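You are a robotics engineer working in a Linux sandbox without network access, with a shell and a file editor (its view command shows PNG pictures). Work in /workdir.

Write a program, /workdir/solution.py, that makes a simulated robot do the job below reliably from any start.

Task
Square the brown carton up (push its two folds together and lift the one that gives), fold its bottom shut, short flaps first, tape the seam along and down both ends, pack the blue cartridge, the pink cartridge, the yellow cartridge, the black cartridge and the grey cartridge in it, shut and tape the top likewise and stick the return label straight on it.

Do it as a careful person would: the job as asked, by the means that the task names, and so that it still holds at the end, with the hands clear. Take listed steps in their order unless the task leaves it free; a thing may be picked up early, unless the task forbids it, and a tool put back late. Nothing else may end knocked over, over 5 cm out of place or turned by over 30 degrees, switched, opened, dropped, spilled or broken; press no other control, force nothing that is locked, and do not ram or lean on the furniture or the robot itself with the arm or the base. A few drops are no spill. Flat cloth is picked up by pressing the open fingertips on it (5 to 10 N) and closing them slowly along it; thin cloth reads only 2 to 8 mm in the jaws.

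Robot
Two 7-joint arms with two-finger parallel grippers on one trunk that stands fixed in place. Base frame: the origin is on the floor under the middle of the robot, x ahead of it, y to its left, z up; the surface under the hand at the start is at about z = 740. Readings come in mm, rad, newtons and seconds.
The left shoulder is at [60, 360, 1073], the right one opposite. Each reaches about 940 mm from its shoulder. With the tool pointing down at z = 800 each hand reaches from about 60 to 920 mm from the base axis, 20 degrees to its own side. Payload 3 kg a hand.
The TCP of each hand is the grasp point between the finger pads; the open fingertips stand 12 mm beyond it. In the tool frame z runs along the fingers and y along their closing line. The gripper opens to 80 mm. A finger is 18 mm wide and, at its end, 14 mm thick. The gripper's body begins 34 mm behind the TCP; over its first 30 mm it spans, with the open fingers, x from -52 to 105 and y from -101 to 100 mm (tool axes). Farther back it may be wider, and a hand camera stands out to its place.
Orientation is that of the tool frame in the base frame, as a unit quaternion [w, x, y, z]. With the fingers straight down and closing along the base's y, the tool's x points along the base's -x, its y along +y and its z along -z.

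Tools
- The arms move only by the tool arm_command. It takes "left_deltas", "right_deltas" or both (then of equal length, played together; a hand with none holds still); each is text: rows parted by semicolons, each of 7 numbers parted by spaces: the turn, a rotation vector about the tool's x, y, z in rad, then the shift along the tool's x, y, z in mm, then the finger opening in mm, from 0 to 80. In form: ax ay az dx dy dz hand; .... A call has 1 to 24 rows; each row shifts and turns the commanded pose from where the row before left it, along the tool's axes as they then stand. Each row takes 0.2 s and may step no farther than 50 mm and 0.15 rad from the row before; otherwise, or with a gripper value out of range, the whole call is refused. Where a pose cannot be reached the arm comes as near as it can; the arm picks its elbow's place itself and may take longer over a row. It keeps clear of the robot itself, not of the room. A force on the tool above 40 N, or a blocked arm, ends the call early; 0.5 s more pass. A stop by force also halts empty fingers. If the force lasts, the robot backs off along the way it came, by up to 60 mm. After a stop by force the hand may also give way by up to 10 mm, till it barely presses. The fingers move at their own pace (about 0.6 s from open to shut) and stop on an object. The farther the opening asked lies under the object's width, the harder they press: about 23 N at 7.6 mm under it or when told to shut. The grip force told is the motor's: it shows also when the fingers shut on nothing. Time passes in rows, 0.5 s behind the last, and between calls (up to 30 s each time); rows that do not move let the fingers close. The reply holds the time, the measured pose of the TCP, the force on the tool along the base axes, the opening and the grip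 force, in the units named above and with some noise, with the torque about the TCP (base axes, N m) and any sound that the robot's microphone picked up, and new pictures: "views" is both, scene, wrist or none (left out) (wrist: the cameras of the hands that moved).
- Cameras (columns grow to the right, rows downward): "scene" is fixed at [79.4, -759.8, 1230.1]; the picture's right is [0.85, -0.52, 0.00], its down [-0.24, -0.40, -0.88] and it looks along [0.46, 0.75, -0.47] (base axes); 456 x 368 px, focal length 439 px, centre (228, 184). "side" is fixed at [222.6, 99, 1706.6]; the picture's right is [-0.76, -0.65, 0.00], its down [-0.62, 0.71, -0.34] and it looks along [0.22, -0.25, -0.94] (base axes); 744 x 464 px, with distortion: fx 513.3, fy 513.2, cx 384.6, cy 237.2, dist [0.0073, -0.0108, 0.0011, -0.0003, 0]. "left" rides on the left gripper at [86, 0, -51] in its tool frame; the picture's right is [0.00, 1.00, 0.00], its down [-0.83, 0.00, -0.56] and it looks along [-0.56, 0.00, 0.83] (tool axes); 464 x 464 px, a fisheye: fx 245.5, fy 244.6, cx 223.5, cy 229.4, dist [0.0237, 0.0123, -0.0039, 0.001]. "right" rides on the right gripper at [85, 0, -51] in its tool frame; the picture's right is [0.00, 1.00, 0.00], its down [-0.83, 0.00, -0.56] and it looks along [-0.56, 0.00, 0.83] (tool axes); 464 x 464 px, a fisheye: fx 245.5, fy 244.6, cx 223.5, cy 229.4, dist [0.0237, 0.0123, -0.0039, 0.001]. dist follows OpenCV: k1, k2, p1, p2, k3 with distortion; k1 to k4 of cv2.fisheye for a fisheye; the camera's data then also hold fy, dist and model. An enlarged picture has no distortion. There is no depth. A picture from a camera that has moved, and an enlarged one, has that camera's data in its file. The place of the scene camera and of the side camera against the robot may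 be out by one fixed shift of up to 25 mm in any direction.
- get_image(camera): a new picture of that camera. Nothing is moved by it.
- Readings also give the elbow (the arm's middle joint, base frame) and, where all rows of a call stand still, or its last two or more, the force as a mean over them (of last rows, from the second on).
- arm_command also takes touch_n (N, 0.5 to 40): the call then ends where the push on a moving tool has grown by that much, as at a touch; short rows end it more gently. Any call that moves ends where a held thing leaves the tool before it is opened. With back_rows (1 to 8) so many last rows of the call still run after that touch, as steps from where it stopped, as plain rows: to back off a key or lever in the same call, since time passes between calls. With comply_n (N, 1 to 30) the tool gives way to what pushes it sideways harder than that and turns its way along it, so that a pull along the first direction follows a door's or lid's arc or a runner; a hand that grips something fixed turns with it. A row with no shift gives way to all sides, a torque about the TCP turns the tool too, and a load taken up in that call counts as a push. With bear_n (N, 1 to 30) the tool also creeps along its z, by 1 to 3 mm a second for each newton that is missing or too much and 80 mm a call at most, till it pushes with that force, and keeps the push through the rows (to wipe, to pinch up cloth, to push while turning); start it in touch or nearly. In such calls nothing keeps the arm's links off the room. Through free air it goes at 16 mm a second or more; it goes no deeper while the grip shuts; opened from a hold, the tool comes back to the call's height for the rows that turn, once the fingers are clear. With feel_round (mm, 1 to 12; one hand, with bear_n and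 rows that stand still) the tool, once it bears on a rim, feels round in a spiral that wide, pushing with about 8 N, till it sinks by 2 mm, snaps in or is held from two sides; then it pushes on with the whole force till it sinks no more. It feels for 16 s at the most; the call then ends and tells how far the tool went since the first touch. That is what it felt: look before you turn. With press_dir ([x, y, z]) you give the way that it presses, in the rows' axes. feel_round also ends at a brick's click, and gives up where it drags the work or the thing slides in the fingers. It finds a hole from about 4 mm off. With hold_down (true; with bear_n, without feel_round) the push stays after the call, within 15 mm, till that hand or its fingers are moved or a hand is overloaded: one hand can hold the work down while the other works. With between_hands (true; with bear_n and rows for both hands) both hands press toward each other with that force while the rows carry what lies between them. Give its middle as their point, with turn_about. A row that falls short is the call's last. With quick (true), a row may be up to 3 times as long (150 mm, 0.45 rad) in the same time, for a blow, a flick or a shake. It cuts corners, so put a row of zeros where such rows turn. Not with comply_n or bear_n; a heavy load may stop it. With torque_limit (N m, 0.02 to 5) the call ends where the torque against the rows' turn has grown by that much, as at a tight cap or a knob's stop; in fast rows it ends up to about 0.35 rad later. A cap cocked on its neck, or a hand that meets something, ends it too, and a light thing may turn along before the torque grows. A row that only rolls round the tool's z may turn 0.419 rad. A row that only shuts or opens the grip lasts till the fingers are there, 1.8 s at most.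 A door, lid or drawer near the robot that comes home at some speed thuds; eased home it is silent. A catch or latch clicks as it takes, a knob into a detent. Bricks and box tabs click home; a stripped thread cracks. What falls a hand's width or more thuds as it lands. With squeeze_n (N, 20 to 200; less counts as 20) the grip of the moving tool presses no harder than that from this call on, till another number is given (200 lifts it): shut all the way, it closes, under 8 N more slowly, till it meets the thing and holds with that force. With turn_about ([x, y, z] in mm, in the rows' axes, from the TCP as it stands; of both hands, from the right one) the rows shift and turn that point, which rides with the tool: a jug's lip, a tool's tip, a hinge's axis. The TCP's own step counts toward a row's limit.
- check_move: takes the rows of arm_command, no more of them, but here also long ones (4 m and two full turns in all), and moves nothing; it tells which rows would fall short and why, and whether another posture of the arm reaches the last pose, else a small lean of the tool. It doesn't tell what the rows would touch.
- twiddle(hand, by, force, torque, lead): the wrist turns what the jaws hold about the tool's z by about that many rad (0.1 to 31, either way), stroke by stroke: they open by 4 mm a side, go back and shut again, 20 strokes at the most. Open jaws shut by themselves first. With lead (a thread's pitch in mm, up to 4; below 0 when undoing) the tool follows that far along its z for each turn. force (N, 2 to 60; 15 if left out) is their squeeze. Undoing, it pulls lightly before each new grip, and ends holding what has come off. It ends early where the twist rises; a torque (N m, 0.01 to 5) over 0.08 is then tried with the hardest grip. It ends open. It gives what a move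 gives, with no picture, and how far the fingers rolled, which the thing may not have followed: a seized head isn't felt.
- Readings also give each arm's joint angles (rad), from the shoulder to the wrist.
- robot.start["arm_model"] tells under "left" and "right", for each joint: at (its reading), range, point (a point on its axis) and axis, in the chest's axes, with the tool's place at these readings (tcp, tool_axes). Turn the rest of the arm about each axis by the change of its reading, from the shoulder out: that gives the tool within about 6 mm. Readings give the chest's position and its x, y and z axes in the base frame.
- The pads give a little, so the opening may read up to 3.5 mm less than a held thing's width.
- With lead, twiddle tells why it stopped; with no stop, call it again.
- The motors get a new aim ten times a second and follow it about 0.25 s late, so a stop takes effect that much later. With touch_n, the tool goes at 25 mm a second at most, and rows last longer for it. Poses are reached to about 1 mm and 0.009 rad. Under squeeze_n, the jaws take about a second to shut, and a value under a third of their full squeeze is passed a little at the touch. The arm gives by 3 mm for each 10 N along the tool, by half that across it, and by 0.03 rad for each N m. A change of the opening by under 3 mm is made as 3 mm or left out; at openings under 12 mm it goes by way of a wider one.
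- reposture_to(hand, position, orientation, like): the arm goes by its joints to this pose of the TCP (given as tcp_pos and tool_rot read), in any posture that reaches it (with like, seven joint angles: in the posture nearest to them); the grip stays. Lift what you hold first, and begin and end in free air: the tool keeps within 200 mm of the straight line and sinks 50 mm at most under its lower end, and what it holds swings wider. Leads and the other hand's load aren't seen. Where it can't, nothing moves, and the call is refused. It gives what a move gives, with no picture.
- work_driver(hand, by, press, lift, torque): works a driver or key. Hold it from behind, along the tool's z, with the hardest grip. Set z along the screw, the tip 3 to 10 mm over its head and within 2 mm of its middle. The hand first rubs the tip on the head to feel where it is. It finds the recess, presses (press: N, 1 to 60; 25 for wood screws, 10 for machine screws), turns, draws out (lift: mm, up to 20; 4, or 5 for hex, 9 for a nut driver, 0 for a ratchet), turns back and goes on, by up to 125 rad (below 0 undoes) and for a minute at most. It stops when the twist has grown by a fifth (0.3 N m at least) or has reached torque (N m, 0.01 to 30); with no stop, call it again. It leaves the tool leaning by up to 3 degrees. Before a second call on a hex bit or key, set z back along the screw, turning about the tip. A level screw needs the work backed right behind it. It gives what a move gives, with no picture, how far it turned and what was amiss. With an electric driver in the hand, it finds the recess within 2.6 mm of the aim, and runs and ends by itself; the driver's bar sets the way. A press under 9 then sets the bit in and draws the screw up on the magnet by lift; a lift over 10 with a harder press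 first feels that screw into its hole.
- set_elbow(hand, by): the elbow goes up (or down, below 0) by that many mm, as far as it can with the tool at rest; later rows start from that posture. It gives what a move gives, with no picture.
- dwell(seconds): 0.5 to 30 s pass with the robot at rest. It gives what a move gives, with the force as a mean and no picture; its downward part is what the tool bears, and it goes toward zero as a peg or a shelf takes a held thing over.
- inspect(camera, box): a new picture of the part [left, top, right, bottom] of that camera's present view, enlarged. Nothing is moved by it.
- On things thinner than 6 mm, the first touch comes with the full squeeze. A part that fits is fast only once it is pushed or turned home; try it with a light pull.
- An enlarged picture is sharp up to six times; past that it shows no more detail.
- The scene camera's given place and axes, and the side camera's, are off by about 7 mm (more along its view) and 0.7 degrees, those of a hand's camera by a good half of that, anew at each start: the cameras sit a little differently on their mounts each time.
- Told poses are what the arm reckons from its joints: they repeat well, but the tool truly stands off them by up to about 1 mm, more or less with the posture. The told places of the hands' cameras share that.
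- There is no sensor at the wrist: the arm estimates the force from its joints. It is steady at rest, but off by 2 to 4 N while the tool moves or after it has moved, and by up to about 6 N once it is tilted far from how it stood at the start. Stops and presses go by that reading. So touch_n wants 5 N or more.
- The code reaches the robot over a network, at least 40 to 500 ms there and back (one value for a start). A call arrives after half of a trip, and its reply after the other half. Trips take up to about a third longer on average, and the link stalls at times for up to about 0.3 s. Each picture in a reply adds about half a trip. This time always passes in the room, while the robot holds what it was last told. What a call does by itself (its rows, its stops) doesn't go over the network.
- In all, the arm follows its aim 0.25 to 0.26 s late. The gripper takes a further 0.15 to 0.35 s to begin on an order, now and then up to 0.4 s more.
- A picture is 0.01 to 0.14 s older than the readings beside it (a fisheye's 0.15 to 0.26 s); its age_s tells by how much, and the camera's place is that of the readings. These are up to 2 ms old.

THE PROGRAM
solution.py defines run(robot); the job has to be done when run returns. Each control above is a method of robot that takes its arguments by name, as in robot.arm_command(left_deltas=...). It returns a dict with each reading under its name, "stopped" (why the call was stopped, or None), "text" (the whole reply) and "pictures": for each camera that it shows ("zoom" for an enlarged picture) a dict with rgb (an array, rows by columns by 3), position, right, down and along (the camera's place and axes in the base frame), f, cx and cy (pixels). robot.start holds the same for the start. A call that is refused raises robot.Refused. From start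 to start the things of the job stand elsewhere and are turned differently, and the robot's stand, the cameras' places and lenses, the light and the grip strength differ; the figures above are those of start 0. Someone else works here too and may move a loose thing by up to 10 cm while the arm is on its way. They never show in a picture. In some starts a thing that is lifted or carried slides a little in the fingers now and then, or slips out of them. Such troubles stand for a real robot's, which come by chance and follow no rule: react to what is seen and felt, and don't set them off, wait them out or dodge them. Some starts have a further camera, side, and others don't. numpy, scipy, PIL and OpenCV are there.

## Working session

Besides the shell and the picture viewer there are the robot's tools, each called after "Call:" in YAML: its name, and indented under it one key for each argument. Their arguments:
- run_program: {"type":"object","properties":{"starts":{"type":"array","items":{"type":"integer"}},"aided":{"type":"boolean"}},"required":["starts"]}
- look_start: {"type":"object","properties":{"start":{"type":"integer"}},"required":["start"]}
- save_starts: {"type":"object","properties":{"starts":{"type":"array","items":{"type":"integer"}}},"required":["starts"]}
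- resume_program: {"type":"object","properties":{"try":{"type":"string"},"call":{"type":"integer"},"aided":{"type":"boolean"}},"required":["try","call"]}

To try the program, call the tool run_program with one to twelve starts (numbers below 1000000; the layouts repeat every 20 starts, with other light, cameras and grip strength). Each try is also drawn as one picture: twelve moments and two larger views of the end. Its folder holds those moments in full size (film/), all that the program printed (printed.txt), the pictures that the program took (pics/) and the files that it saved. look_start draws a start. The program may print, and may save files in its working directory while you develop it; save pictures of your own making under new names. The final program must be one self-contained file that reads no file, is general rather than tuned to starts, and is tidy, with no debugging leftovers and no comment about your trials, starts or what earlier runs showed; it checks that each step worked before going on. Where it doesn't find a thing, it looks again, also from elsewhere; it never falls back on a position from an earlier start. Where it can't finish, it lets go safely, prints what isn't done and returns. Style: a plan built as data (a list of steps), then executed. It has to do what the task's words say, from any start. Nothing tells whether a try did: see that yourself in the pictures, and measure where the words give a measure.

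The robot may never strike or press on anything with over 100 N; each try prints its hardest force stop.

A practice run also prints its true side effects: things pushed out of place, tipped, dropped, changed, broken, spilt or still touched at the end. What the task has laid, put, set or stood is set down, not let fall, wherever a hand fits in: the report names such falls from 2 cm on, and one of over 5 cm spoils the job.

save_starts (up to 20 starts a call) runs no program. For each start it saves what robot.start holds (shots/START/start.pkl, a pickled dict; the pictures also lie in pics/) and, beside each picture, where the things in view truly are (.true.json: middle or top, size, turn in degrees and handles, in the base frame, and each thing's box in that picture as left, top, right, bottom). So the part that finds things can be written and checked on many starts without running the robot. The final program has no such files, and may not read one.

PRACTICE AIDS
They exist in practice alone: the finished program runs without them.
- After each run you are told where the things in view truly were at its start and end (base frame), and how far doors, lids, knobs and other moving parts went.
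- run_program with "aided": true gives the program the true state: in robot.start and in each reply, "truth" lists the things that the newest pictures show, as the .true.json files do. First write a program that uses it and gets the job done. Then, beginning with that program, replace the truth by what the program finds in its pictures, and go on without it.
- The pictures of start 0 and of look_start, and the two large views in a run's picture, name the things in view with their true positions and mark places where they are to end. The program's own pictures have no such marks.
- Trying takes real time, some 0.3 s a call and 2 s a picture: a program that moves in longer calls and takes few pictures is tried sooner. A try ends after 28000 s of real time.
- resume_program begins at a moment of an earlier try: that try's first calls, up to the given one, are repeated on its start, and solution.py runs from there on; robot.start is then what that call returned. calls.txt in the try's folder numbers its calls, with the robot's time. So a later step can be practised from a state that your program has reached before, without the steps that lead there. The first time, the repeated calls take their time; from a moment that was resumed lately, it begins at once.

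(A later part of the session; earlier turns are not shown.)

```bash
cd /workdir; python3 - <<'E'
import json,pickle,os
for s in range(20):
    names={}
    for c in ['scene','side','left','right']:
        p=f'shots/{s}/pics/000_{c}.true.json'
        if os.path.exists(p):
            for t in json.load(open(p))['things']: names.setdefault(t['name'],t)
    st=pickle.load(open(f'shots/{s}/start.pkl','rb'))
    print('---',s,st['left_tcp_pos'],st['right_tcp_pos'],st['chest position'],st['chest axes'][0],list(st['pictures']), st['pictures']['scene']['position'])
    for n,t in names.items():
        if 'flap' in n or 'wall' in n: continue
        print('   ',n,t.get('centre',t.get('top')),t.get('size'),t.get('yaw'), t.get('foot_top_z',''))
E
```

```text
--- 0 [625.4, 298.3, 1047.2] [542.1, -214.9, 1067.1] [0.1, 0.1, 1073.0] [1.0, 0.0, 0.0] ['scene', 'right', 'left', 'side'] [  79.4 -759.8 1230.1]
    brown carton [444.0, -182.0, 742.0] [220.0, 101.0, 4.0] -102.0 [740.0, 743.0]
    blue cartridge [345.0, 84.0, 764.0] [88.0, 24.0, 40.0] -92.0 [744.0, 784.0]
    brown carton inside [400.0, -173.0, 818.0] [208.0, 138.0] -102.0 
    pink cartridge [400.0, 80.0, 764.0] [88.0, 24.0, 40.0] -97.0 [744.0, 784.0]
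    yellow cartridge [456.0, 77.0, 764.0] [88.0, 24.0, 40.0] -93.0 [744.0, 784.0]
    black cartridge [512.0, 73.0, 764.0] [88.0, 24.0, 40.0] -91.0 [744.0, 784.0]
    grey cartridge [568.0, 69.0, 764.0] [88.0, 24.0, 40.0] -96.0 [744.0, 784.0]
    return label [496.0, 255.0, 815.0] [64.0, 100.0, 0.0] -115.0 [814.0, 816.0]
    label feeder [526.0, 241.0, 777.0] [120.0, 118.0, 75.0] -115.0 [740.0, 815.0]
--- 1 [615.2, 198.6, 1026.3] [602.8, -317.1, 1083.1] [-0.0, 0.1, 1073.0] [1.0, 0.0004, 0.0] ['scene', 'right', 'left', 'side'] [ -120.1 -1109.3  1287.4]
    brown carton [486.0, -236.0, 742.0] [220.0, 101.0, 4.0] -95.0 [740.0, 743.0]
    blue cartridge [367.0, -19.0, 764.0] [88.0, 24.0, 40.0] -90.0 [744.0, 784.0]
    brown carton inside [442.0, -232.0, 818.0] [208.0, 138.0] -95.0 
    pink cartridge [422.0, -22.0, 764.0] [88.0, 24.0, 40.0] -95.0 [744.0, 784.0]
    yellow cartridge [478.0, -24.0, 764.0] [88.0, 24.0, 40.0] -91.0 [744.0, 784.0]
    black cartridge [535.0, -26.0, 764.0] [88.0, 24.0, 40.0] -89.0 [744.0, 784.0]
    grey cartridge [590.0, -29.0, 764.0] [88.0, 24.0, 40.0] -94.0 [744.0, 784.0]
    return label [462.0, 137.0, 815.0] [64.0, 100.0, 0.0] -78.0 [814.0, 816.0]
    label feeder [495.0, 144.0, 777.0] [120.0, 118.0, 75.0] -78.0 [740.0, 815.0]
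    carton leaflet [809.0, -245.0, 873.0] [420.0, 193.0, 265.0] -81.0 [740.0, 1005.0]
--- 2 [540.5, 167.1, 997.3] [481.5, -195.5, 985.0] [0.0, -0.0, 1073.0] [1.0, 0.0, 0.0] ['scene', 'right', 'left', 'side'] [ 170.4  582.7 1128.2]
    brown carton [537.0, -194.0, 742.0] [220.0, 101.0, 4.0] -105.0 [740.0, 743.0]
    blue cartridge [393.0, 29.0, 764.0] [88.0, 24.0, 40.0] -92.0 [744.0, 784.0]
    brown carton inside [494.0, -182.0, 818.0] [208.0, 138.0] -105.0 
    pink cartridge [449.0, 26.0, 764.0] [88.0, 24.0, 40.0] -97.0 [744.0, 784.0]
    yellow cartridge [505.0, 22.0, 764.0] [88.0, 24.0, 40.0] -93.0 [744.0, 784.0]
    black cartridge [561.0, 18.0, 764.0] [88.0, 24.0, 40.0] -91.0 [744.0, 784.0]
    grey cartridge [616.0, 14.0, 764.0] [88.0, 24.0, 40.0] -96.0 [744.0, 784.0]
    return label [484.0, 176.0, 815.0] [64.0, 100.0, 0.0] -82.0 [814.0, 816.0]
    label feeder [517.0, 181.0, 777.0] [120.0, 118.0, 75.0] -82.0 [740.0, 815.0]
--- 3 [571.4, 221.0, 1038.5] [474.6, -198.7, 1027.6] [0.2, -0.1, 1073.0] [1.0, 0.0, 0.0] ['scene', 'right', 'left', 'side'] [ 422.1 -878.5 1209.3]
    brown carton [650.0, -215.0, 742.0] [220.0, 101.0, 4.0] -105.0 [740.0, 743.0]
    blue cartridge [564.0, 48.0, 764.0] [88.0, 24.0, 40.0] -90.0 [744.0, 784.0]
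    brown carton inside [607.0, -204.0, 818.0] [208.0, 138.0] -105.0 
    pink cartridge [620.0, 46.0, 764.0] [88.0, 24.0, 40.0] -95.0 [744.0, 784.0]
    yellow cartridge [676.0, 44.0, 764.0] [88.0, 24.0, 40.0] -91.0 [744.0, 784.0]
    black cartridge [732.0, 42.0, 764.0] [88.0, 24.0, 40.0] -89.0 [744.0, 784.0]
    grey cartridge [788.0, 40.0, 764.0] [88.0, 24.0, 40.0] -94.0 [744.0, 784.0]
    return label [646.0, 187.0, 815.0] [64.0, 100.0, 0.0] -84.0 [814.0, 816.0]
    label feeder [679.0, 191.0, 777.0] [120.0, 118.0, 75.0] -84.0 [740.0, 815.0]
    cartridge tray [676.0, 44.0, 747.0] [115.0, 300.0, 14.0] -92.0 [740.0, 754.0]
--- 4 [571.1, 215.6, 1063.0] [591.3, -183.2, 1055.0] [-0.1, 0.1, 1073.1] [1.0, 0.0004, 0.0] ['scene', 'right', 'left', 'side'] [-179.2  246.2 1104.8]
    brown carton [569.0, -168.0, 742.0] [220.0, 101.0, 4.0] -92.0 [740.0, 743.0]
    blue cartridge [461.0, 77.0, 764.0] [88.0, 24.0, 40.0] -91.0 [744.0, 784.0]
    brown carton inside [524.0, -167.0, 818.0] [208.0, 138.0] -92.0 
    pink cartridge [516.0, 75.0, 764.0] [88.0, 24.0, 40.0] -96.0 [744.0, 784.0]
    yellow cartridge [572.0, 72.0, 764.0] [88.0, 24.0, 40.0] -92.0 [744.0, 784.0]
    black cartridge [628.0, 70.0, 764.0] [88.0, 24.0, 40.0] -90.0 [744.0, 784.0]
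    grey cartridge [684.0, 67.0, 764.0] [88.0, 24.0, 40.0] -95.0 [744.0, 784.0]
    return label [536.0, 235.0, 815.0] [64.0, 100.0, 0.0] -96.0 [814.0, 816.0]
    label feeder [569.0, 231.0, 777.0] [120.0, 118.0, 75.0] -96.0 [740.0, 815.0]
--- 5 [483.4, 41.7, 1013.6] [488.6, -409.2, 1024.2] [0.1, 0.0, 1073.2] [1.0, 0.0004, 0.0] ['scene', 'right', 'left', 'side'] [ 197.6 -933.5 1201.8]
    brown carton [534.0, -313.0, 742.0] [220.0, 101.0, 4.0] -93.0 [740.0, 743.0]
    blue cartridge [394.0, -69.0, 764.0] [88.0, 24.0, 40.0] -87.0 [744.0, 784.0]
    brown carton inside [489.0, -310.0, 818.0] [208.0, 138.0] -93.0 
    pink cartridge [450.0, -68.0, 764.0] [88.0, 24.0, 40.0] -92.0 [744.0, 784.0]
    yellow cartridge [506.0, -68.0, 764.0] [88.0, 24.0, 40.0] -88.0 [744.0, 784.0]
    black cartridge [562.0, -67.0, 764.0] [88.0, 24.0, 40.0] -86.0 [744.0, 784.0]
    grey cartridge [618.0, -66.0, 764.0] [88.0, 24.0, 40.0] -91.0 [744.0, 784.0]
    return label [452.0, 94.0, 815.0] [64.0, 100.0, 0.0] -101.0 [814.0, 816.0]
    label feeder [485.0, 87.0, 777.0] [120.0, 118.0, 75.0] -101.0 [740.0, 815.0]
    cartridge tray [506.0, -68.0, 747.0] [115.0, 300.0, 14.0] -89.0 [740.0, 754.0]
--- 6 [515.8, 172.0, 999.9] [610.8, -232.2, 1018.6] [0.1, 0.1, 1072.9] [1.0, 0.0004, 0.0] ['scene', 'right', 'left', 'side'] [  322.9 -1212.9  1410.5]
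    brown carton [520.0, -194.0, 742.0] [220.0, 101.0, 4.0] -80.0 [740.0, 743.0]
    blue cartridge [448.0, 23.0, 764.0] [88.0, 24.0, 40.0] -93.0 [744.0, 784.0]
    brown carton inside [476.0, -202.0, 818.0] [208.0, 138.0] -80.0 
    pink cartridge [504.0, 18.0, 764.0] [88.0, 24.0, 40.0] -98.0 [744.0, 784.0]
    yellow cartridge [559.0, 14.0, 764.0] [88.0, 24.0, 40.0] -94.0 [744.0, 784.0]
    black cartridge [615.0, 9.0, 764.0] [88.0, 24.0, 40.0] -92.0 [744.0, 784.0]
    grey cartridge [671.0, 5.0, 764.0] [88.0, 24.0, 40.0] -97.0 [744.0, 784.0]
    return label [557.0, 213.0, 815.0] [64.0, 100.0, 0.0] -114.0 [814.0, 816.0]
    label feeder [588.0, 200.0, 777.0] [120.0, 118.0, 75.0] -114.0 [740.0, 815.0]
    cartridge tray [559.0, 14.0, 747.0] [115.0, 300.0, 14.0] -95.0 [740.0, 754.0]
--- 7 [545.9, 132.6, 987.8] [466.5, -289.3, 1024.6] [-0.0, -0.0, 1073.0] [1.0, 0.0004, 0.0] ['scene', 'right', 'left', 'side'] [ 106.1 -790.8 1193.2]
    brown carton [558.0, -221.0, 742.0] [220.0, 101.0, 4.0] -83.0 [740.0, 743.0]
    blue cartridge [457.0, 18.0, 764.0] [88.0, 24.0, 40.0] -92.0 [744.0, 784.0]
    brown carton inside [514.0, -226.0, 818.0] [208.0, 138.0] -83.0 
    pink cartridge [513.0, 14.0, 764.0] [88.0, 24.0, 40.0] -97.0 [744.0, 784.0]
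    yellow cartridge [569.0, 10.0, 764.0] [88.0, 24.0, 40.0] -93.0 [744.0, 784.0]
    black cartridge [625.0, 7.0, 764.0] [88.0, 24.0, 40.0] -91.0 [744.0, 784.0]
    grey cartridge [681.0, 3.0, 764.0] [88.0, 24.0, 40.0] -96.0 [744.0, 784.0]
    return label [565.0, 171.0, 815.0] [64.0, 100.0, 0.0] -87.0 [814.0, 816.0]
    label feeder [598.0, 172.0, 777.0] [120.0, 118.0, 75.0] -87.0 [740.0, 815.0]
    cartridge tray [569.0, 10.0, 747.0] [115.0, 300.0, 14.0] -94.0 [740.0, 754.0]
--- 8 [595.8, 208.3, 1068.5] [526.7, -352.2, 1003.3] [0.1, -0.0, 1072.9] [1.0, 0.0004, 0.0] ['scene', 'right', 'left', 'side'] [ 341.2  670.8 1073.9]
    brown carton [465.0, -238.0, 742.0] [220.0, 101.0, 4.0] -118.0 [740.0, 743.0]
    blue cartridge [440.0, -8.0, 764.0] [88.0, 24.0, 40.0] -87.0 [744.0, 784.0]
    brown carton inside [426.0, -217.0, 818.0] [208.0, 138.0] -118.0 
    pink cartridge [496.0, -7.0, 764.0] [88.0, 24.0, 40.0] -92.0 [744.0, 784.0]
    yellow cartridge [552.0, -6.0, 764.0] [88.0, 24.0, 40.0] -88.0 [744.0, 784.0]
    black cartridge [608.0, -4.0, 764.0] [88.0, 24.0, 40.0] -86.0 [744.0, 784.0]
    grey cartridge [664.0, -3.0, 764.0] [88.0, 24.0, 40.0] -91.0 [744.0, 784.0]
    return label [408.0, 146.0, 815.0] [64.0, 100.0, 0.0] -94.0 [814.0, 816.0]
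    carton leaflet [759.0, -382.0, 873.0] [420.0, 193.0, 265.0] -99.0 [740.0, 1005.0]
    label feeder [441.0, 144.0, 777.0] [120.0, 118.0, 75.0] -94.0 [740.0, 815.0]
--- 9 [636.0, 174.9, 1016.3] [532.7, -202.8, 984.0] [0.2, -0.2, 1072.9] [1.0, 0.0004, 0.0] ['scene', 'right', 'left', 'side'] [ 250.1 -850.9 1202.6]
    brown carton [512.0, -173.0, 742.0] [220.0, 101.0, 4.0] -76.0 [740.0, 743.0]
    blue cartridge [439.0, 30.0, 764.0] [88.0, 24.0, 40.0] -87.0 [744.0, 784.0]
    brown carton inside [468.0, -183.0, 818.0] [208.0, 138.0] -76.0 
    pink cartridge [495.0, 31.0, 764.0] [88.0, 24.0, 40.0] -92.0 [744.0, 784.0]
    yellow cartridge [551.0, 33.0, 764.0] [88.0, 24.0, 40.0] -88.0 [744.0, 784.0]
    black cartridge [607.0, 34.0, 764.0] [88.0, 24.0, 40.0] -86.0 [744.0, 784.0]
    grey cartridge [663.0, 35.0, 764.0] [88.0, 24.0, 40.0] -91.0 [744.0, 784.0]
    return label [482.0, 180.0, 815.0] [64.0, 100.0, 0.0] -81.0 [814.0, 816.0]
    label feeder [514.0, 186.0, 777.0] [120.0, 118.0, 75.0] -81.0 [740.0, 815.0]
--- 10 [614.2, 238.0, 1049.5] [568.8, -236.3, 1024.0] [0.0, -0.0, 1073.0] [1.0, 0.0004, 0.0] ['scene', 'right', 'left', 'side'] [ 291.6 -895.  1259.3]
    brown carton [413.0, -208.0, 742.0] [220.0, 101.0, 4.0] -76.0 [740.0, 743.0]
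    blue cartridge [320.0, 30.0, 764.0] [88.0, 24.0, 40.0] -93.0 [744.0, 784.0]
    brown carton inside [369.0, -218.0, 818.0] [208.0, 138.0] -76.0 
    pink cartridge [375.0, 26.0, 764.0] [88.0, 24.0, 40.0] -98.0 [744.0, 784.0]
    yellow cartridge [431.0, 21.0, 764.0] [88.0, 24.0, 40.0] -94.0 [744.0, 784.0]
    black cartridge [487.0, 17.0, 764.0] [88.0, 24.0, 40.0] -92.0 [744.0, 784.0]
    grey cartridge [543.0, 12.0, 764.0] [88.0, 24.0, 40.0] -97.0 [744.0, 784.0]
    return label [404.0, 202.0, 815.0] [64.0, 100.0, 0.0] -100.0 [814.0, 816.0]
    carton leaflet [794.0, -246.0, 873.0] [420.0, 193.0, 265.0] -89.0 [740.0, 1005.0]
    label feeder [436.0, 197.0, 777.0] [120.0, 118.0, 75.0] -100.0 [740.0, 815.0]
--- 11 [615.3, 158.6, 994.7] [527.3, -329.5, 1020.6] [-0.0, -0.0, 1073.1] [1.0, 0.0004, 0.0] ['scene', 'right', 'left', 'side'] [  10.3 -772.7 1130.3]
    brown carton [449.0, -223.0, 742.0] [220.0, 101.0, 4.0] -69.0 [740.0, 743.0]
    blue cartridge [376.0, -25.0, 764.0] [88.0, 24.0, 40.0] -85.0 [744.0, 784.0]
    brown carton inside [408.0, -239.0, 818.0] [208.0, 138.0] -69.0 
    pink cartridge [432.0, -22.0, 764.0] [88.0, 24.0, 40.0] -90.0 [744.0, 784.0]
    yellow cartridge [488.0, -20.0, 764.0] [88.0, 24.0, 40.0] -86.0 [744.0, 784.0]
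    black cartridge [544.0, -17.0, 764.0] [88.0, 24.0, 40.0] -84.0 [744.0, 784.0]
    grey cartridge [599.0, -15.0, 764.0] [88.0, 24.0, 40.0] -89.0 [744.0, 784.0]
    return label [458.0, 146.0, 815.0] [64.0, 100.0, 0.0] -95.0 [814.0, 816.0]
    label feeder [491.0, 143.0, 777.0] [120.0, 118.0, 75.0] -95.0 [740.0, 815.0]
--- 12 [532.4, 206.4, 1066.7] [515.1, -274.4, 994.3] [-0.1, 0.1, 1073.0] [1.0, 0.0004, 0.0] ['scene', 'right', 'left', 'side'] [   86.6 -1191.9  1202.9]
    brown carton [436.0, -182.0, 742.0] [220.0, 101.0, 4.0] -87.0 [740.0, 743.0]
    blue cartridge [389.0, 5.0, 764.0] [88.0, 24.0, 40.0] -86.0 [744.0, 784.0]
    brown carton inside [392.0, -184.0, 818.0] [208.0, 138.0] -87.0 
    pink cartridge [445.0, 8.0, 764.0] [88.0, 24.0, 40.0] -91.0 [744.0, 784.0]
    yellow cartridge [501.0, 10.0, 764.0] [88.0, 24.0, 40.0] -87.0 [744.0, 784.0]
    black cartridge [557.0, 12.0, 764.0] [88.0, 24.0, 40.0] -85.0 [744.0, 784.0]
    grey cartridge [613.0, 15.0, 764.0] [88.0, 24.0, 40.0] -90.0 [744.0, 784.0]
    return label [470.0, 183.0, 815.0] [64.0, 100.0, 0.0] -79.0 [814.0, 816.0]
    label feeder [503.0, 189.0, 777.0] [120.0, 118.0, 75.0] -79.0 [740.0, 815.0]
--- 13 [497.2, 388.3, 1085.3] [493.8, -144.1, 1005.1] [0.0, -0.1, 1073.0] [1.0, 0.0004, 0.0] ['scene', 'right', 'left', 'side'] [ 105.4 -718.8 1066.2]
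    brown carton [446.0, -76.0, 742.0] [220.0, 101.0, 4.0] -75.0 [740.0, 743.0]
    blue cartridge [353.0, 143.0, 764.0] [88.0, 24.0, 40.0] -93.0 [744.0, 784.0]
    brown carton inside [403.0, -87.0, 818.0] [208.0, 138.0] -75.0 
    pink cartridge [409.0, 138.0, 764.0] [88.0, 24.0, 40.0] -98.0 [744.0, 784.0]
    yellow cartridge [465.0, 134.0, 764.0] [88.0, 24.0, 40.0] -94.0 [744.0, 784.0]
    black cartridge [521.0, 129.0, 764.0] [88.0, 24.0, 40.0] -92.0 [744.0, 784.0]
    grey cartridge [576.0, 125.0, 764.0] [88.0, 24.0, 40.0] -97.0 [744.0, 784.0]
    return label [417.0, 284.0, 815.0] [64.0, 100.0, 0.0] -84.0 [814.0, 816.0]
--- 14 [590.1, 295.6, 1071.1] [490.1, -175.3, 988.0] [-0.0, 0.2, 1073.0] [1.0, 0.0, 0.0] ['scene', 'right', 'left', 'side'] [  -12.7 -1566.4  1350.4]
    brown carton [538.0, -163.0, 742.0] [220.0, 101.0, 4.0] -88.0 [740.0, 743.0]
    blue cartridge [462.0, 34.0, 764.0] [88.0, 24.0, 40.0] -87.0 [744.0, 784.0]
    brown carton inside [493.0, -165.0, 818.0] [208.0, 138.0] -88.0 
    pink cartridge [518.0, 35.0, 764.0] [88.0, 24.0, 40.0] -92.0 [744.0, 784.0]
    yellow cartridge [574.0, 35.0, 764.0] [88.0, 24.0, 40.0] -88.0 [744.0, 784.0]
    black cartridge [630.0, 36.0, 764.0] [88.0, 24.0, 40.0] -86.0 [744.0, 784.0]
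    grey cartridge [686.0, 37.0, 764.0] [88.0, 24.0, 40.0] -91.0 [744.0, 784.0]
    return label [570.0, 178.0, 815.0] [64.0, 100.0, 0.0] -71.0 [814.0, 816.0]
--- 15 [632.5, 110.6, 1026.2] [582.5, -300.9, 979.0] [0.0, -0.0, 1073.1] [1.0, 0.0004, 0.0] ['scene', 'right', 'left', 'side'] [ 407.1  611.2 1112.7]
    brown carton [461.0, -229.0, 742.0] [220.0, 101.0, 4.0] -107.0 [740.0, 743.0]
    blue cartridge [343.0, -17.0, 764.0] [88.0, 24.0, 40.0] -88.0 [744.0, 784.0]
    brown carton inside [419.0, -216.0, 818.0] [208.0, 138.0] -107.0 
    pink cartridge [399.0, -17.0, 764.0] [88.0, 24.0, 40.0] -93.0 [744.0, 784.0]
    yellow cartridge [455.0, -17.0, 764.0] [88.0, 24.0, 40.0] -89.0 [744.0, 784.0]
    black cartridge [511.0, -17.0, 764.0] [88.0, 24.0, 40.0] -87.0 [744.0, 784.0]
    grey cartridge [567.0, -17.0, 764.0] [88.0, 24.0, 40.0] -92.0 [744.0, 784.0]
    return label [408.0, 129.0, 815.0] [64.0, 100.0, 0.0] -82.0 [814.0, 816.0]
    carton leaflet [809.0, -299.0, 873.0] [420.0, 193.0, 265.0] -105.0 [740.0, 1005.0]
    label feeder [441.0, 134.0, 777.0] [120.0, 118.0, 75.0] -82.0 [740.0, 815.0]
--- 16 [475.1, 211.9, 998.6] [491.7, -177.5, 992.6] [-0.1, -0.1, 1072.9] [1.0, 0.0, 0.0] ['scene', 'right', 'left', 'side'] [ 689.1 -931.4 1101.1]
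    brown carton [679.0, -208.0, 742.0] [220.0, 101.0, 4.0] -97.0 [740.0, 743.0]
    blue cartridge [549.0, 44.0, 764.0] [88.0, 24.0, 40.0] -94.0 [744.0, 784.0]
    brown carton inside [635.0, -203.0, 818.0] [208.0, 138.0] -97.0 
    pink cartridge [605.0, 38.0, 764.0] [88.0, 24.0, 40.0] -99.0 [744.0, 784.0]
    yellow cartridge [660.0, 33.0, 764.0] [88.0, 24.0, 40.0] -95.0 [744.0, 784.0]
    black cartridge [716.0, 27.0, 764.0] [88.0, 24.0, 40.0] -93.0 [744.0, 784.0]
    grey cartridge [772.0, 22.0, 764.0] [88.0, 24.0, 40.0] -98.0 [744.0, 784.0]
    return label [620.0, 195.0, 815.0] [64.0, 100.0, 0.0] -99.0 [814.0, 816.0]
    label feeder [653.0, 190.0, 777.0] [120.0, 118.0, 75.0] -99.0 [740.0, 815.0]
    cartridge tray [660.0, 33.0, 747.0] [115.0, 300.0, 14.0] -96.0 [740.0, 754.0]
--- 17 [513.8, 234.2, 1060.9] [517.9, -253.5, 1071.1] [-0.1, 0.1, 1073.1] [1.0, 0.0004, 0.0] ['scene', 'right', 'left', 'side'] [ 147.9  530.1 1210. ]
    brown carton [551.0, -167.0, 742.0] [220.0, 101.0, 4.0] -103.0 [740.0, 743.0]
    blue cartridge [482.0, 30.0, 764.0] [88.0, 24.0, 40.0] -83.0 [744.0, 784.0]
    brown carton inside [508.0, -157.0, 818.0] [208.0, 138.0] -103.0 
    pink cartridge [537.0, 35.0, 764.0] [88.0, 24.0, 40.0] -88.0 [744.0, 784.0]
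    yellow cartridge [593.0, 40.0, 764.0] [88.0, 24.0, 40.0] -84.0 [744.0, 784.0]
    black cartridge [649.0, 45.0, 764.0] [88.0, 24.0, 40.0] -82.0 [744.0, 784.0]
    grey cartridge [705.0, 50.0, 764.0] [88.0, 24.0, 40.0] -87.0 [744.0, 784.0]
    return label [532.0, 188.0, 815.0] [64.0, 100.0, 0.0] -90.0 [814.0, 816.0]
    label feeder [565.0, 188.0, 777.0] [120.0, 118.0, 75.0] -90.0 [740.0, 815.0]
--- 18 [542.7, 203.5, 999.3] [602.0, -236.1, 1016.3] [0.1, -0.1, 1073.0] [1.0, 0.0, 0.0] ['scene', 'right', 'left', 'side'] [ 367.1  716.7 1128.2]
    brown carton [514.0, -165.0, 742.0] [220.0, 101.0, 4.0] -112.0 [740.0, 743.0]
    blue cartridge [570.0, 42.0, 764.0] [88.0, 24.0, 40.0] 90.0 [744.0, 784.0]
    brown carton inside [473.0, -149.0, 818.0] [208.0, 138.0] -112.0 
    pink cartridge [514.0, 44.0, 764.0] [88.0, 24.0, 40.0] 85.0 [744.0, 784.0]
    yellow cartridge [458.0, 46.0, 764.0] [88.0, 24.0, 40.0] 89.0 [744.0, 784.0]
    black cartridge [402.0, 48.0, 764.0] [88.0, 24.0, 40.0] 91.0 [744.0, 784.0]
    grey cartridge [346.0, 50.0, 764.0] [88.0, 24.0, 40.0] 86.0 [744.0, 784.0]
    return label [513.0, 210.0, 815.0] [64.0, 100.0, 0.0] -74.0 [814.0, 816.0]
    label feeder [545.0, 219.0, 777.0] [120.0, 118.0, 75.0] -74.0 [740.0, 815.0]
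    carton leaflet [842.0, -234.0, 873.0] [420.0, 193.0, 265.0] -103.0 [740.0, 1005.0]
    cartridge tray [458.0, 46.0, 747.0] [115.0, 300.0, 14.0] 88.0 [740.0, 754.0]
--- 19 [528.0, 305.2, 987.6] [649.0, -193.8, 1037.7] [-0.1, -0.1, 1073.0] [1.0, 0.0004, 0.0] ['scene', 'right', 'left', 'side'] [   7.  1006.7 1199.4]
    brown carton [475.0, -150.0, 742.0] [220.0, 101.0, 4.0] -109.0 [740.0, 743.0]
    blue cartridge [345.0, 84.0, 764.0] [88.0, 24.0, 40.0] -92.0 [744.0, 784.0]
    brown carton inside [432.0, -135.0, 818.0] [208.0, 138.0] -109.0 
    pink cartridge [401.0, 80.0, 764.0] [88.0, 24.0, 40.0] -97.0 [744.0, 784.0]
    yellow cartridge [457.0, 76.0, 764.0] [88.0, 24.0, 40.0] -93.0 [744.0, 784.0]
    black cartridge [512.0, 72.0, 764.0] [88.0, 24.0, 40.0] -91.0 [744.0, 784.0]
    grey cartridge [568.0, 68.0, 764.0] [88.0, 24.0, 40.0] -96.0 [744.0, 784.0]
    return label [422.0, 231.0, 815.0] [64.0, 100.0, 0.0] -95.0 [814.0, 816.0]
    label feeder [455.0, 228.0, 777.0] [120.0, 118.0, 75.0] -95.0 [740.0, 815.0]
    carton leaflet [801.0, -193.0, 873.0] [420.0, 193.0, 265.0] -95.0 [740.0, 1005.0]
    cartridge tray [456.0, 76.0, 747.0] [115.0, 300.0, 14.0] -94.0 [740.0, 754.0]
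```

```bash
cd /workdir; mkdir -p v; python3 - <<'E'
import cv2,numpy as np
ims=[cv2.resize(cv2.imread(f'shots/{s}/pics/000_side.png'),(496,309),interpolation=cv2.INTER_AREA) for s in range(20)]
cv2.imwrite('v/sides_a.png',np.vstack([np.hstack(ims[i*3:i*3+3]) for i in range(4)]))
ims=[cv2.imread(f'shots/{s}/pics/000_scene.png') for s in range(20)]
print(set(i.shape for i in ims))
ims=[cv2.resize(i,(456,368)) for i in ims]
cv2.imwrite('v/scenes_a.png',np.vstack([np.hstack(ims[i*4:i*4+4]) for i in range(3)]))
E
```

```text
{(368, 456, 3)}
```

View /workdir/v/sides_a.png

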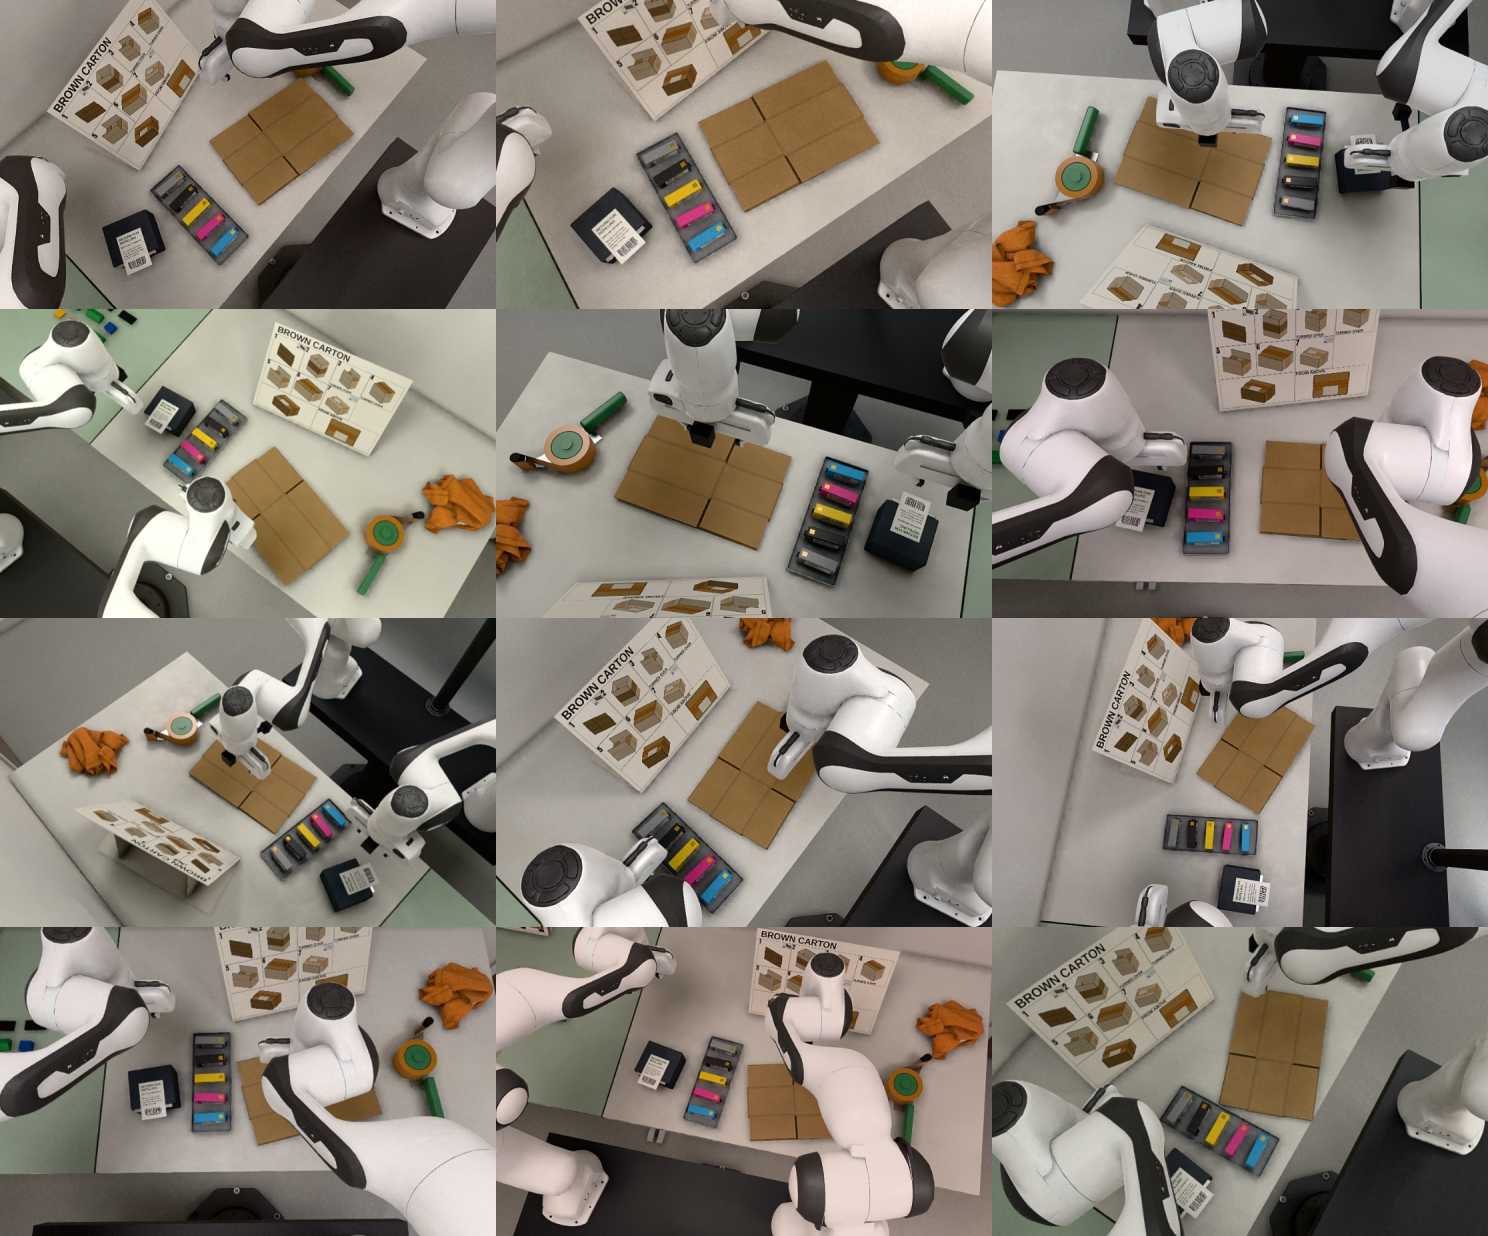

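View /workdir/v/scenes_a.png

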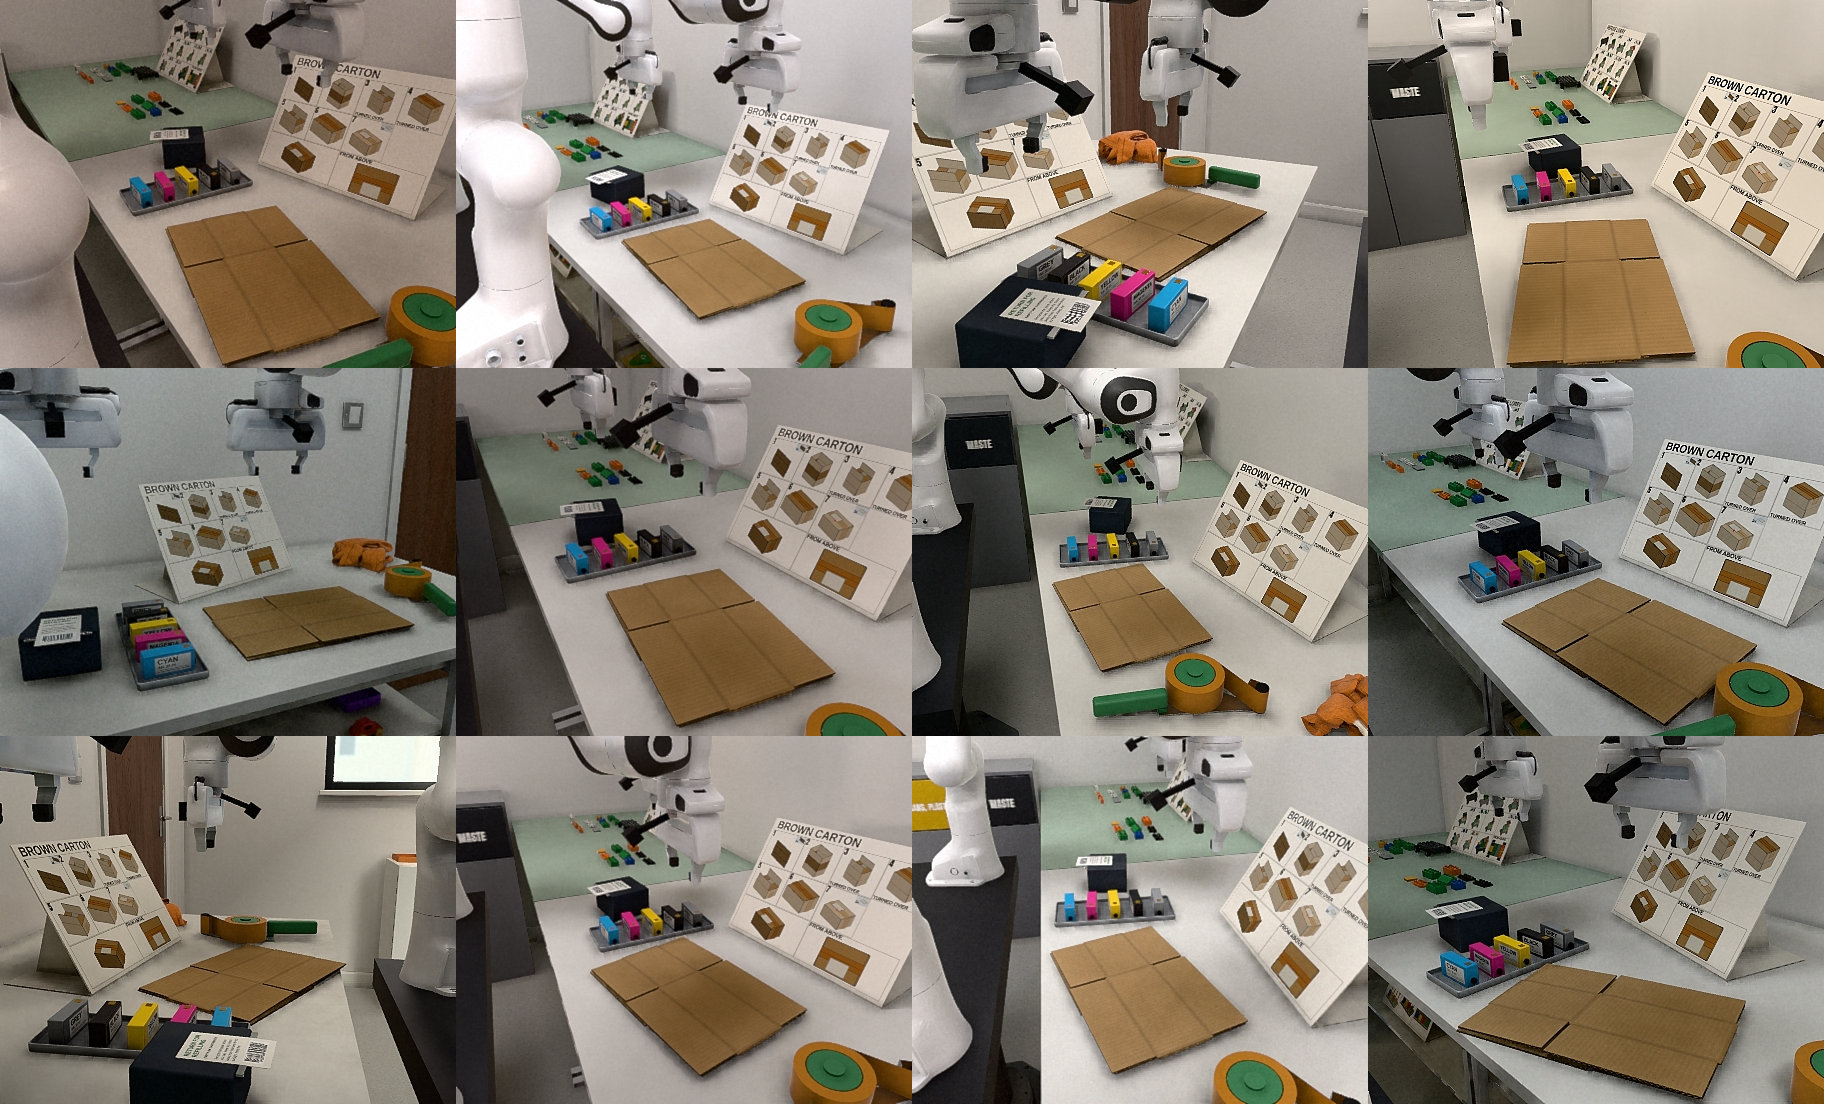

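```bash
cd /workdir; cat > lib0.py <<'E'
import numpy as np, cv2, json
from scipy.spatial.transform import Rotation as Rot

def quat_R(q): return Rot.from_quat([q[1],q[2],q[3],q[0]]).as_matrix()
def Rz(a): return Rot.from_rotvec([0,0,a]).as_matrix()
def Rax(ax,a): return Rot.from_rotvec(np.asarray(ax,float)/np.linalg.norm(ax)*a).as_matrix()
DOWN=np.diag([-1.,1,-1])
def frame(z,y):
    z=np.asarray(z,float); z=z/np.linalg.norm(z); y=np.asarray(y,float); y=y-z*(y@z); y/=np.linalg.norm(y)
    return np.column_stack([np.cross(y,z),y,z])
class Bot:
    def __init__(s,robot):
        s.r=robot; s.last=robot.start; s.cmd={}; s.grip={}
        for h in('left','right'):
            s.cmd[h]=s.pose(h); s.grip[h]=s.last[h+'_grip_width']
    def pose(s,h): return np.array(s.last[h+'_tcp_pos'],float),quat_R(s.last[h+'_tool_rot'])
    def go(s,h,p=None,R=None,g=None,step=40,rs=0.14,views='none',**kw):
        p0,R0=s.cmd[h]; p=p0 if p is None else np.array(p,float); R=R0 if R is None else R
        g=s.grip[h] if g is None else g
        rv=Rot.from_matrix(R0.T@R).as_rotvec()
        n=int(max(1,np.ceil(np.linalg.norm(p-p0)/step),np.ceil(np.linalg.norm(rv)/rs)))
        rows=[];Rc=R0
        for i in range(n):
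            d=Rc.T@(p-p0)/n; rows.append(' '.join('%.5f'%v for v in [*rv/n,*d,g])); Rc=Rc@Rot.from_rotvec(rv/n).as_matrix()
        for i in range(0,n,24):
            s.last=s.r.arm_command(**{h+'_deltas':';'.join(rows[i:i+24])},views=views,**kw)
            if s.last['stopped']: break
        s.grip[h]=g
        s.cmd[h]=s.pose(h) if s.last['stopped'] else (p,R)
        print(h,'->',np.round(p,1),'at',s.last[h+'_tcp_pos'],'rot err',np.round(Rot.from_matrix(s.pose(h)[1].T@R).as_rotvec(),3),'F',s.last[h+'_wrist_force'],s.last['stopped'])
        return s.last
E
cat > exp1.py <<'E'
def run(robot):
    b=Bot(robot)
    print(robot.start.keys())
    for t in robot.start['truth']: print(t['name'])
    r=robot.inspect(camera='scene',box=[255,50,456,225])
    print(r['text'])
    print({k:(v if k!='rgb' else v.shape) for k,v in r['pictures']['zoom'].items()})
    b.go('right',[480,-560,1000],DOWN@Rot.from_rotvec([0,0.59,0]).as_matrix(),views='both')
    print(b.last['text'])
    for t in b.last['truth']: print(t)
    robot.inspect(camera='right',box=[82,82,382,382])
    robot.get_image(camera='side')
E
cat lib0.py exp1.py > solution.py
```

```text
(no output)
```

Call:
run_program:
  starts: [0]
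  aided: true

```text
start 0: the program ran to its end; ended at 4 s after 4 calls; force stops 0; side effects: none; picture: runs/002_start0/film.png
truly, at the start (base frame, mm): brown carton middle [444.0, -182.0, 742.0], turned -102.0 degrees; blue cartridge middle [345.0, 84.0, 764.0], turned -92.0 degrees; brown carton inside top [400.0, -173.0, 818.0], turned -102.0 degrees; pink cartridge middle [400.0, 80.0, 764.0], turned -97.0 degrees; yellow cartridge middle [456.0, 77.0, 764.0], turned -93.0 degrees; black cartridge middle [512.0, 73.0, 764.0], turned -91.0 degrees; grey cartridge middle [568.0, 69.0, 764.0], turned -96.0 degrees; return label middle [496.0, 255.0, 815.0], turned -115.0 degrees; label feeder middle [526.0, 241.0, 777.0], turned -115.0 degrees; brown carton left top flap middle [534.0, -165.0, 748.0], turned to 0.0 degrees (shut 90.0, open 0.0); brown carton front top flap middle [531.0, -200.0, 742.0], turned to 0.0 degrees (shut 90.0, open 0.0); brown carton left wall middle [451.0, -148.0, 748.0], turned to 2.0 degrees (shut 90.0, open 0.0); brown carton back top flap middle [501.0, -347.0, 751.0], turned to 0.0 degrees (shut 90.0, open 0.0); brown carton back wall middle [414.0, -329.0, 751.0], turned to 178.0 degrees (shut 90.0, open 0.0); brown carton right top flap middle [490.0, -381.0, 744.0], turned to -0.0 degrees (shut 90.0, open 0.0); brown carton left bottom flap middle [368.0, -131.0, 748.0], turned to 0.0 degrees (shut 90.0, open 0.0)
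truly, at the end (base frame, mm): brown carton middle [444.0, -182.0, 742.0], turned -102.0 degrees; blue cartridge middle [345.0, 84.0, 764.0], turned -92.0 degrees; brown carton inside top [400.0, -173.0, 818.0], turned -102.0 degrees; pink cartridge middle [400.0, 80.0, 764.0], turned -97.0 degrees; yellow cartridge middle [456.0, 77.0, 764.0], turned -93.0 degrees; black cartridge middle [512.0, 73.0, 764.0], turned -91.0 degrees; grey cartridge middle [568.0, 69.0, 764.0], turned -96.0 degrees; return label middle [496.0, 255.0, 815.0], turned -115.0 degrees; green tape gun middle [508.0, -518.0, 769.0], turned -10.0 degrees; label feeder middle [526.0, 241.0, 777.0], turned -115.0 degrees; brown carton right top flap middle [490.0, -381.0, 744.0], turned to -0.0 degrees (shut 90.0, open 0.0); brown carton back top flap middle [501.0, -347.0, 751.0], turned to 0.0 degrees (shut 90.0, open 0.0); brown carton right wall middle [407.0, -364.0, 744.0], turned to 2.0 degrees (shut 90.0, open 0.0); brown carton back wall middle [414.0, -329.0, 751.0], turned to 178.0 degrees (shut 90.0, open 0.0); brown carton right bottom flap middle [324.0, -346.0, 744.0], turned to -0.0 degrees (shut 90.0, open 0.0); brown carton back bottom flap middle [327.0, -311.0, 751.0], turned to 0.0 degrees (shut 90.0, open 0.0)
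truly, parts that move: brown carton left top flap turns from 90 (shut) to 0 (open) degrees: 0 at the start, 0 to 0 on the way, 0 at the end; brown carton front top flap turns from 90 (shut) to 0 (open) degrees: 0 at the start, 0 to 0 on the way, 0 at the end; brown carton left wall turns from 90 (shut) to 0 (open) degrees: 2 at the start, 2 to 2 on the way, 2 at the end; brown carton back top flap turns from 90 (shut) to 0 (open) degrees: 0 at the start, 0 to 0 on the way, 0 at the end; brown carton back wall turns from 90 (shut) to 0 (open) degrees: 178 at the start, 178 to 178 on the way, 178 at the end; brown carton right top flap turns from 90 (shut) to 0 (open) degrees: -0 at the start, -0 to -0 on the way, -0 at the end; brown carton left bottom flap turns from 90 (shut) to 0 (open) degrees: 0 at the start, 0 to 0 on the way, 0 at the end; brown carton right wall turns from 90 (shut) to 0 (open) degrees: 2 at the start, 2 to 2 on the way, 2 at the end
24.0, 40.0], 'yaw': -92.0, 'tilt': 0, 'foot_top_z': [744.0, 784.0]}
{'name': 'brown carton inside', 'top': [400.0, -173.0, 818.0], 'size': [208.0, 138.0], 'yaw': -102.0}
{'name': 'pink cartridge', 'centre': [400.0, 80.0, 764.0], 'size': [88.0, 24.0, 40.0], 'yaw': -97.0, 'tilt': 0, 'foot_top_z': [744.0, 784.0]}
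{'name': 'yellow cartridge', 'centre': [456.0, 77.0, 764.0], 'size': [88.0, 24.0, 40.0], 'yaw': -93.0, 'tilt': 0, 'foot_top_z': [744.0, 784.0]}
{'name': 'black cartridge', 'centre': [512.0, 73.0, 764.0], 'size': [88.0, 24.0, 40.0], 'yaw': -91.0, 'tilt': 0, 'foot_top_z': [744.0, 784.0]}
{'name': 'grey cartridge', 'centre': [568.0, 69.0, 764.0], 'size': [88.0, 24.0, 40.0], 'yaw': -96.0, 'tilt': 0, 'foot_top_z': [744.0, 784.0]}
{'name': 'return label', 'centre': [496.0, 255.0, 815.0], 'size': [64.0, 100.0, 0.0], 'yaw': -115.0, 'tilt': 0, 'foot_top_z': [814.0, 816.0]}
{'name': 'green tape gun', 'centre': [508.0, -518.0, 769.0], 'size': [307.0, 125.0, 58.0], 'yaw': -10.0, 'tilt': 0, 'foot_top_z': [740.0, 798.0], 'handles': [[412.0, -519.0, 769.0]]}
{'name': 'label feeder', 'centre': [526.0, 241.0, 777.0], 'size': [120.0, 118.0, 75.0], 'yaw': -115.0, 'tilt': 0, 'foot_top_z': [740.0, 815.0]}
{'name': 'brown carton right top flap', 'centre': [490.0, -381.0, 744.0], 'handles': [[519.0, -387.0, 744.0]], 'moves': 'turns', 'axis': [-0.2, -0.98, 0.03], 'pivot': [453.0, -373.0, 744.0], 'now': -0.0, 'shut_open': [90.0, 0.0]}
{'name': 'brown carton back top flap', 'centre': [501.0, -347.0, 751.0], 'handles': [[530.0, -353.0, 751.0]], 'moves': 'turns', 'axis': [0.2, 0.98, 0.0], 'pivot': [463.0, -339.0, 751.0], 'now': 0.0, 'shut_open': [90.0, 0.0]}
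{'name': 'brown carton right wall', 'centre': [407.0, -364.0, 744.0], 'moves': 'turns', 'axis': [-0.98, 0.2, 0.0], 'pivot': [422.0, -290.0, 743.0], 'now': 2.0, 'shut_open': [90.0, 0.0]}
{'name': 'brown carton back wall', 'centre': [414.0, -329.0, 751.0], 'moves': 'turns', 'axis': [-0.98, 0.2, 0.0], 'pivot': [392.0, -437.0, 749.0], 'now': 178.0, 'shut_open': [90.0, 0.0]}
{'name': 'brown carton right bottom flap', 'centre': [324.0, -346.0, 744.0], 'handles': [[299.0, -317.0, 744.0]], 'moves': 'turns', 'axis': [0.2, 0.98, -0.03], 'pivot': [361.0, -354.0, 744.0], 'now': -0.0, 'shut_open': [90.0, 0.0]}
{'name': 'brown carton back bottom flap', 'centre': [327.0, -311.0, 751.0], 'handles': [[290.0, -340.0, 751.0]], 'moves': 'turns', 'axis': [-0.2, -0.98, 0.0], 'pivot': [364.0, -319.0, 751.0], 'now': 0.0, 'shut_open': [90.0, 0.0]}
```

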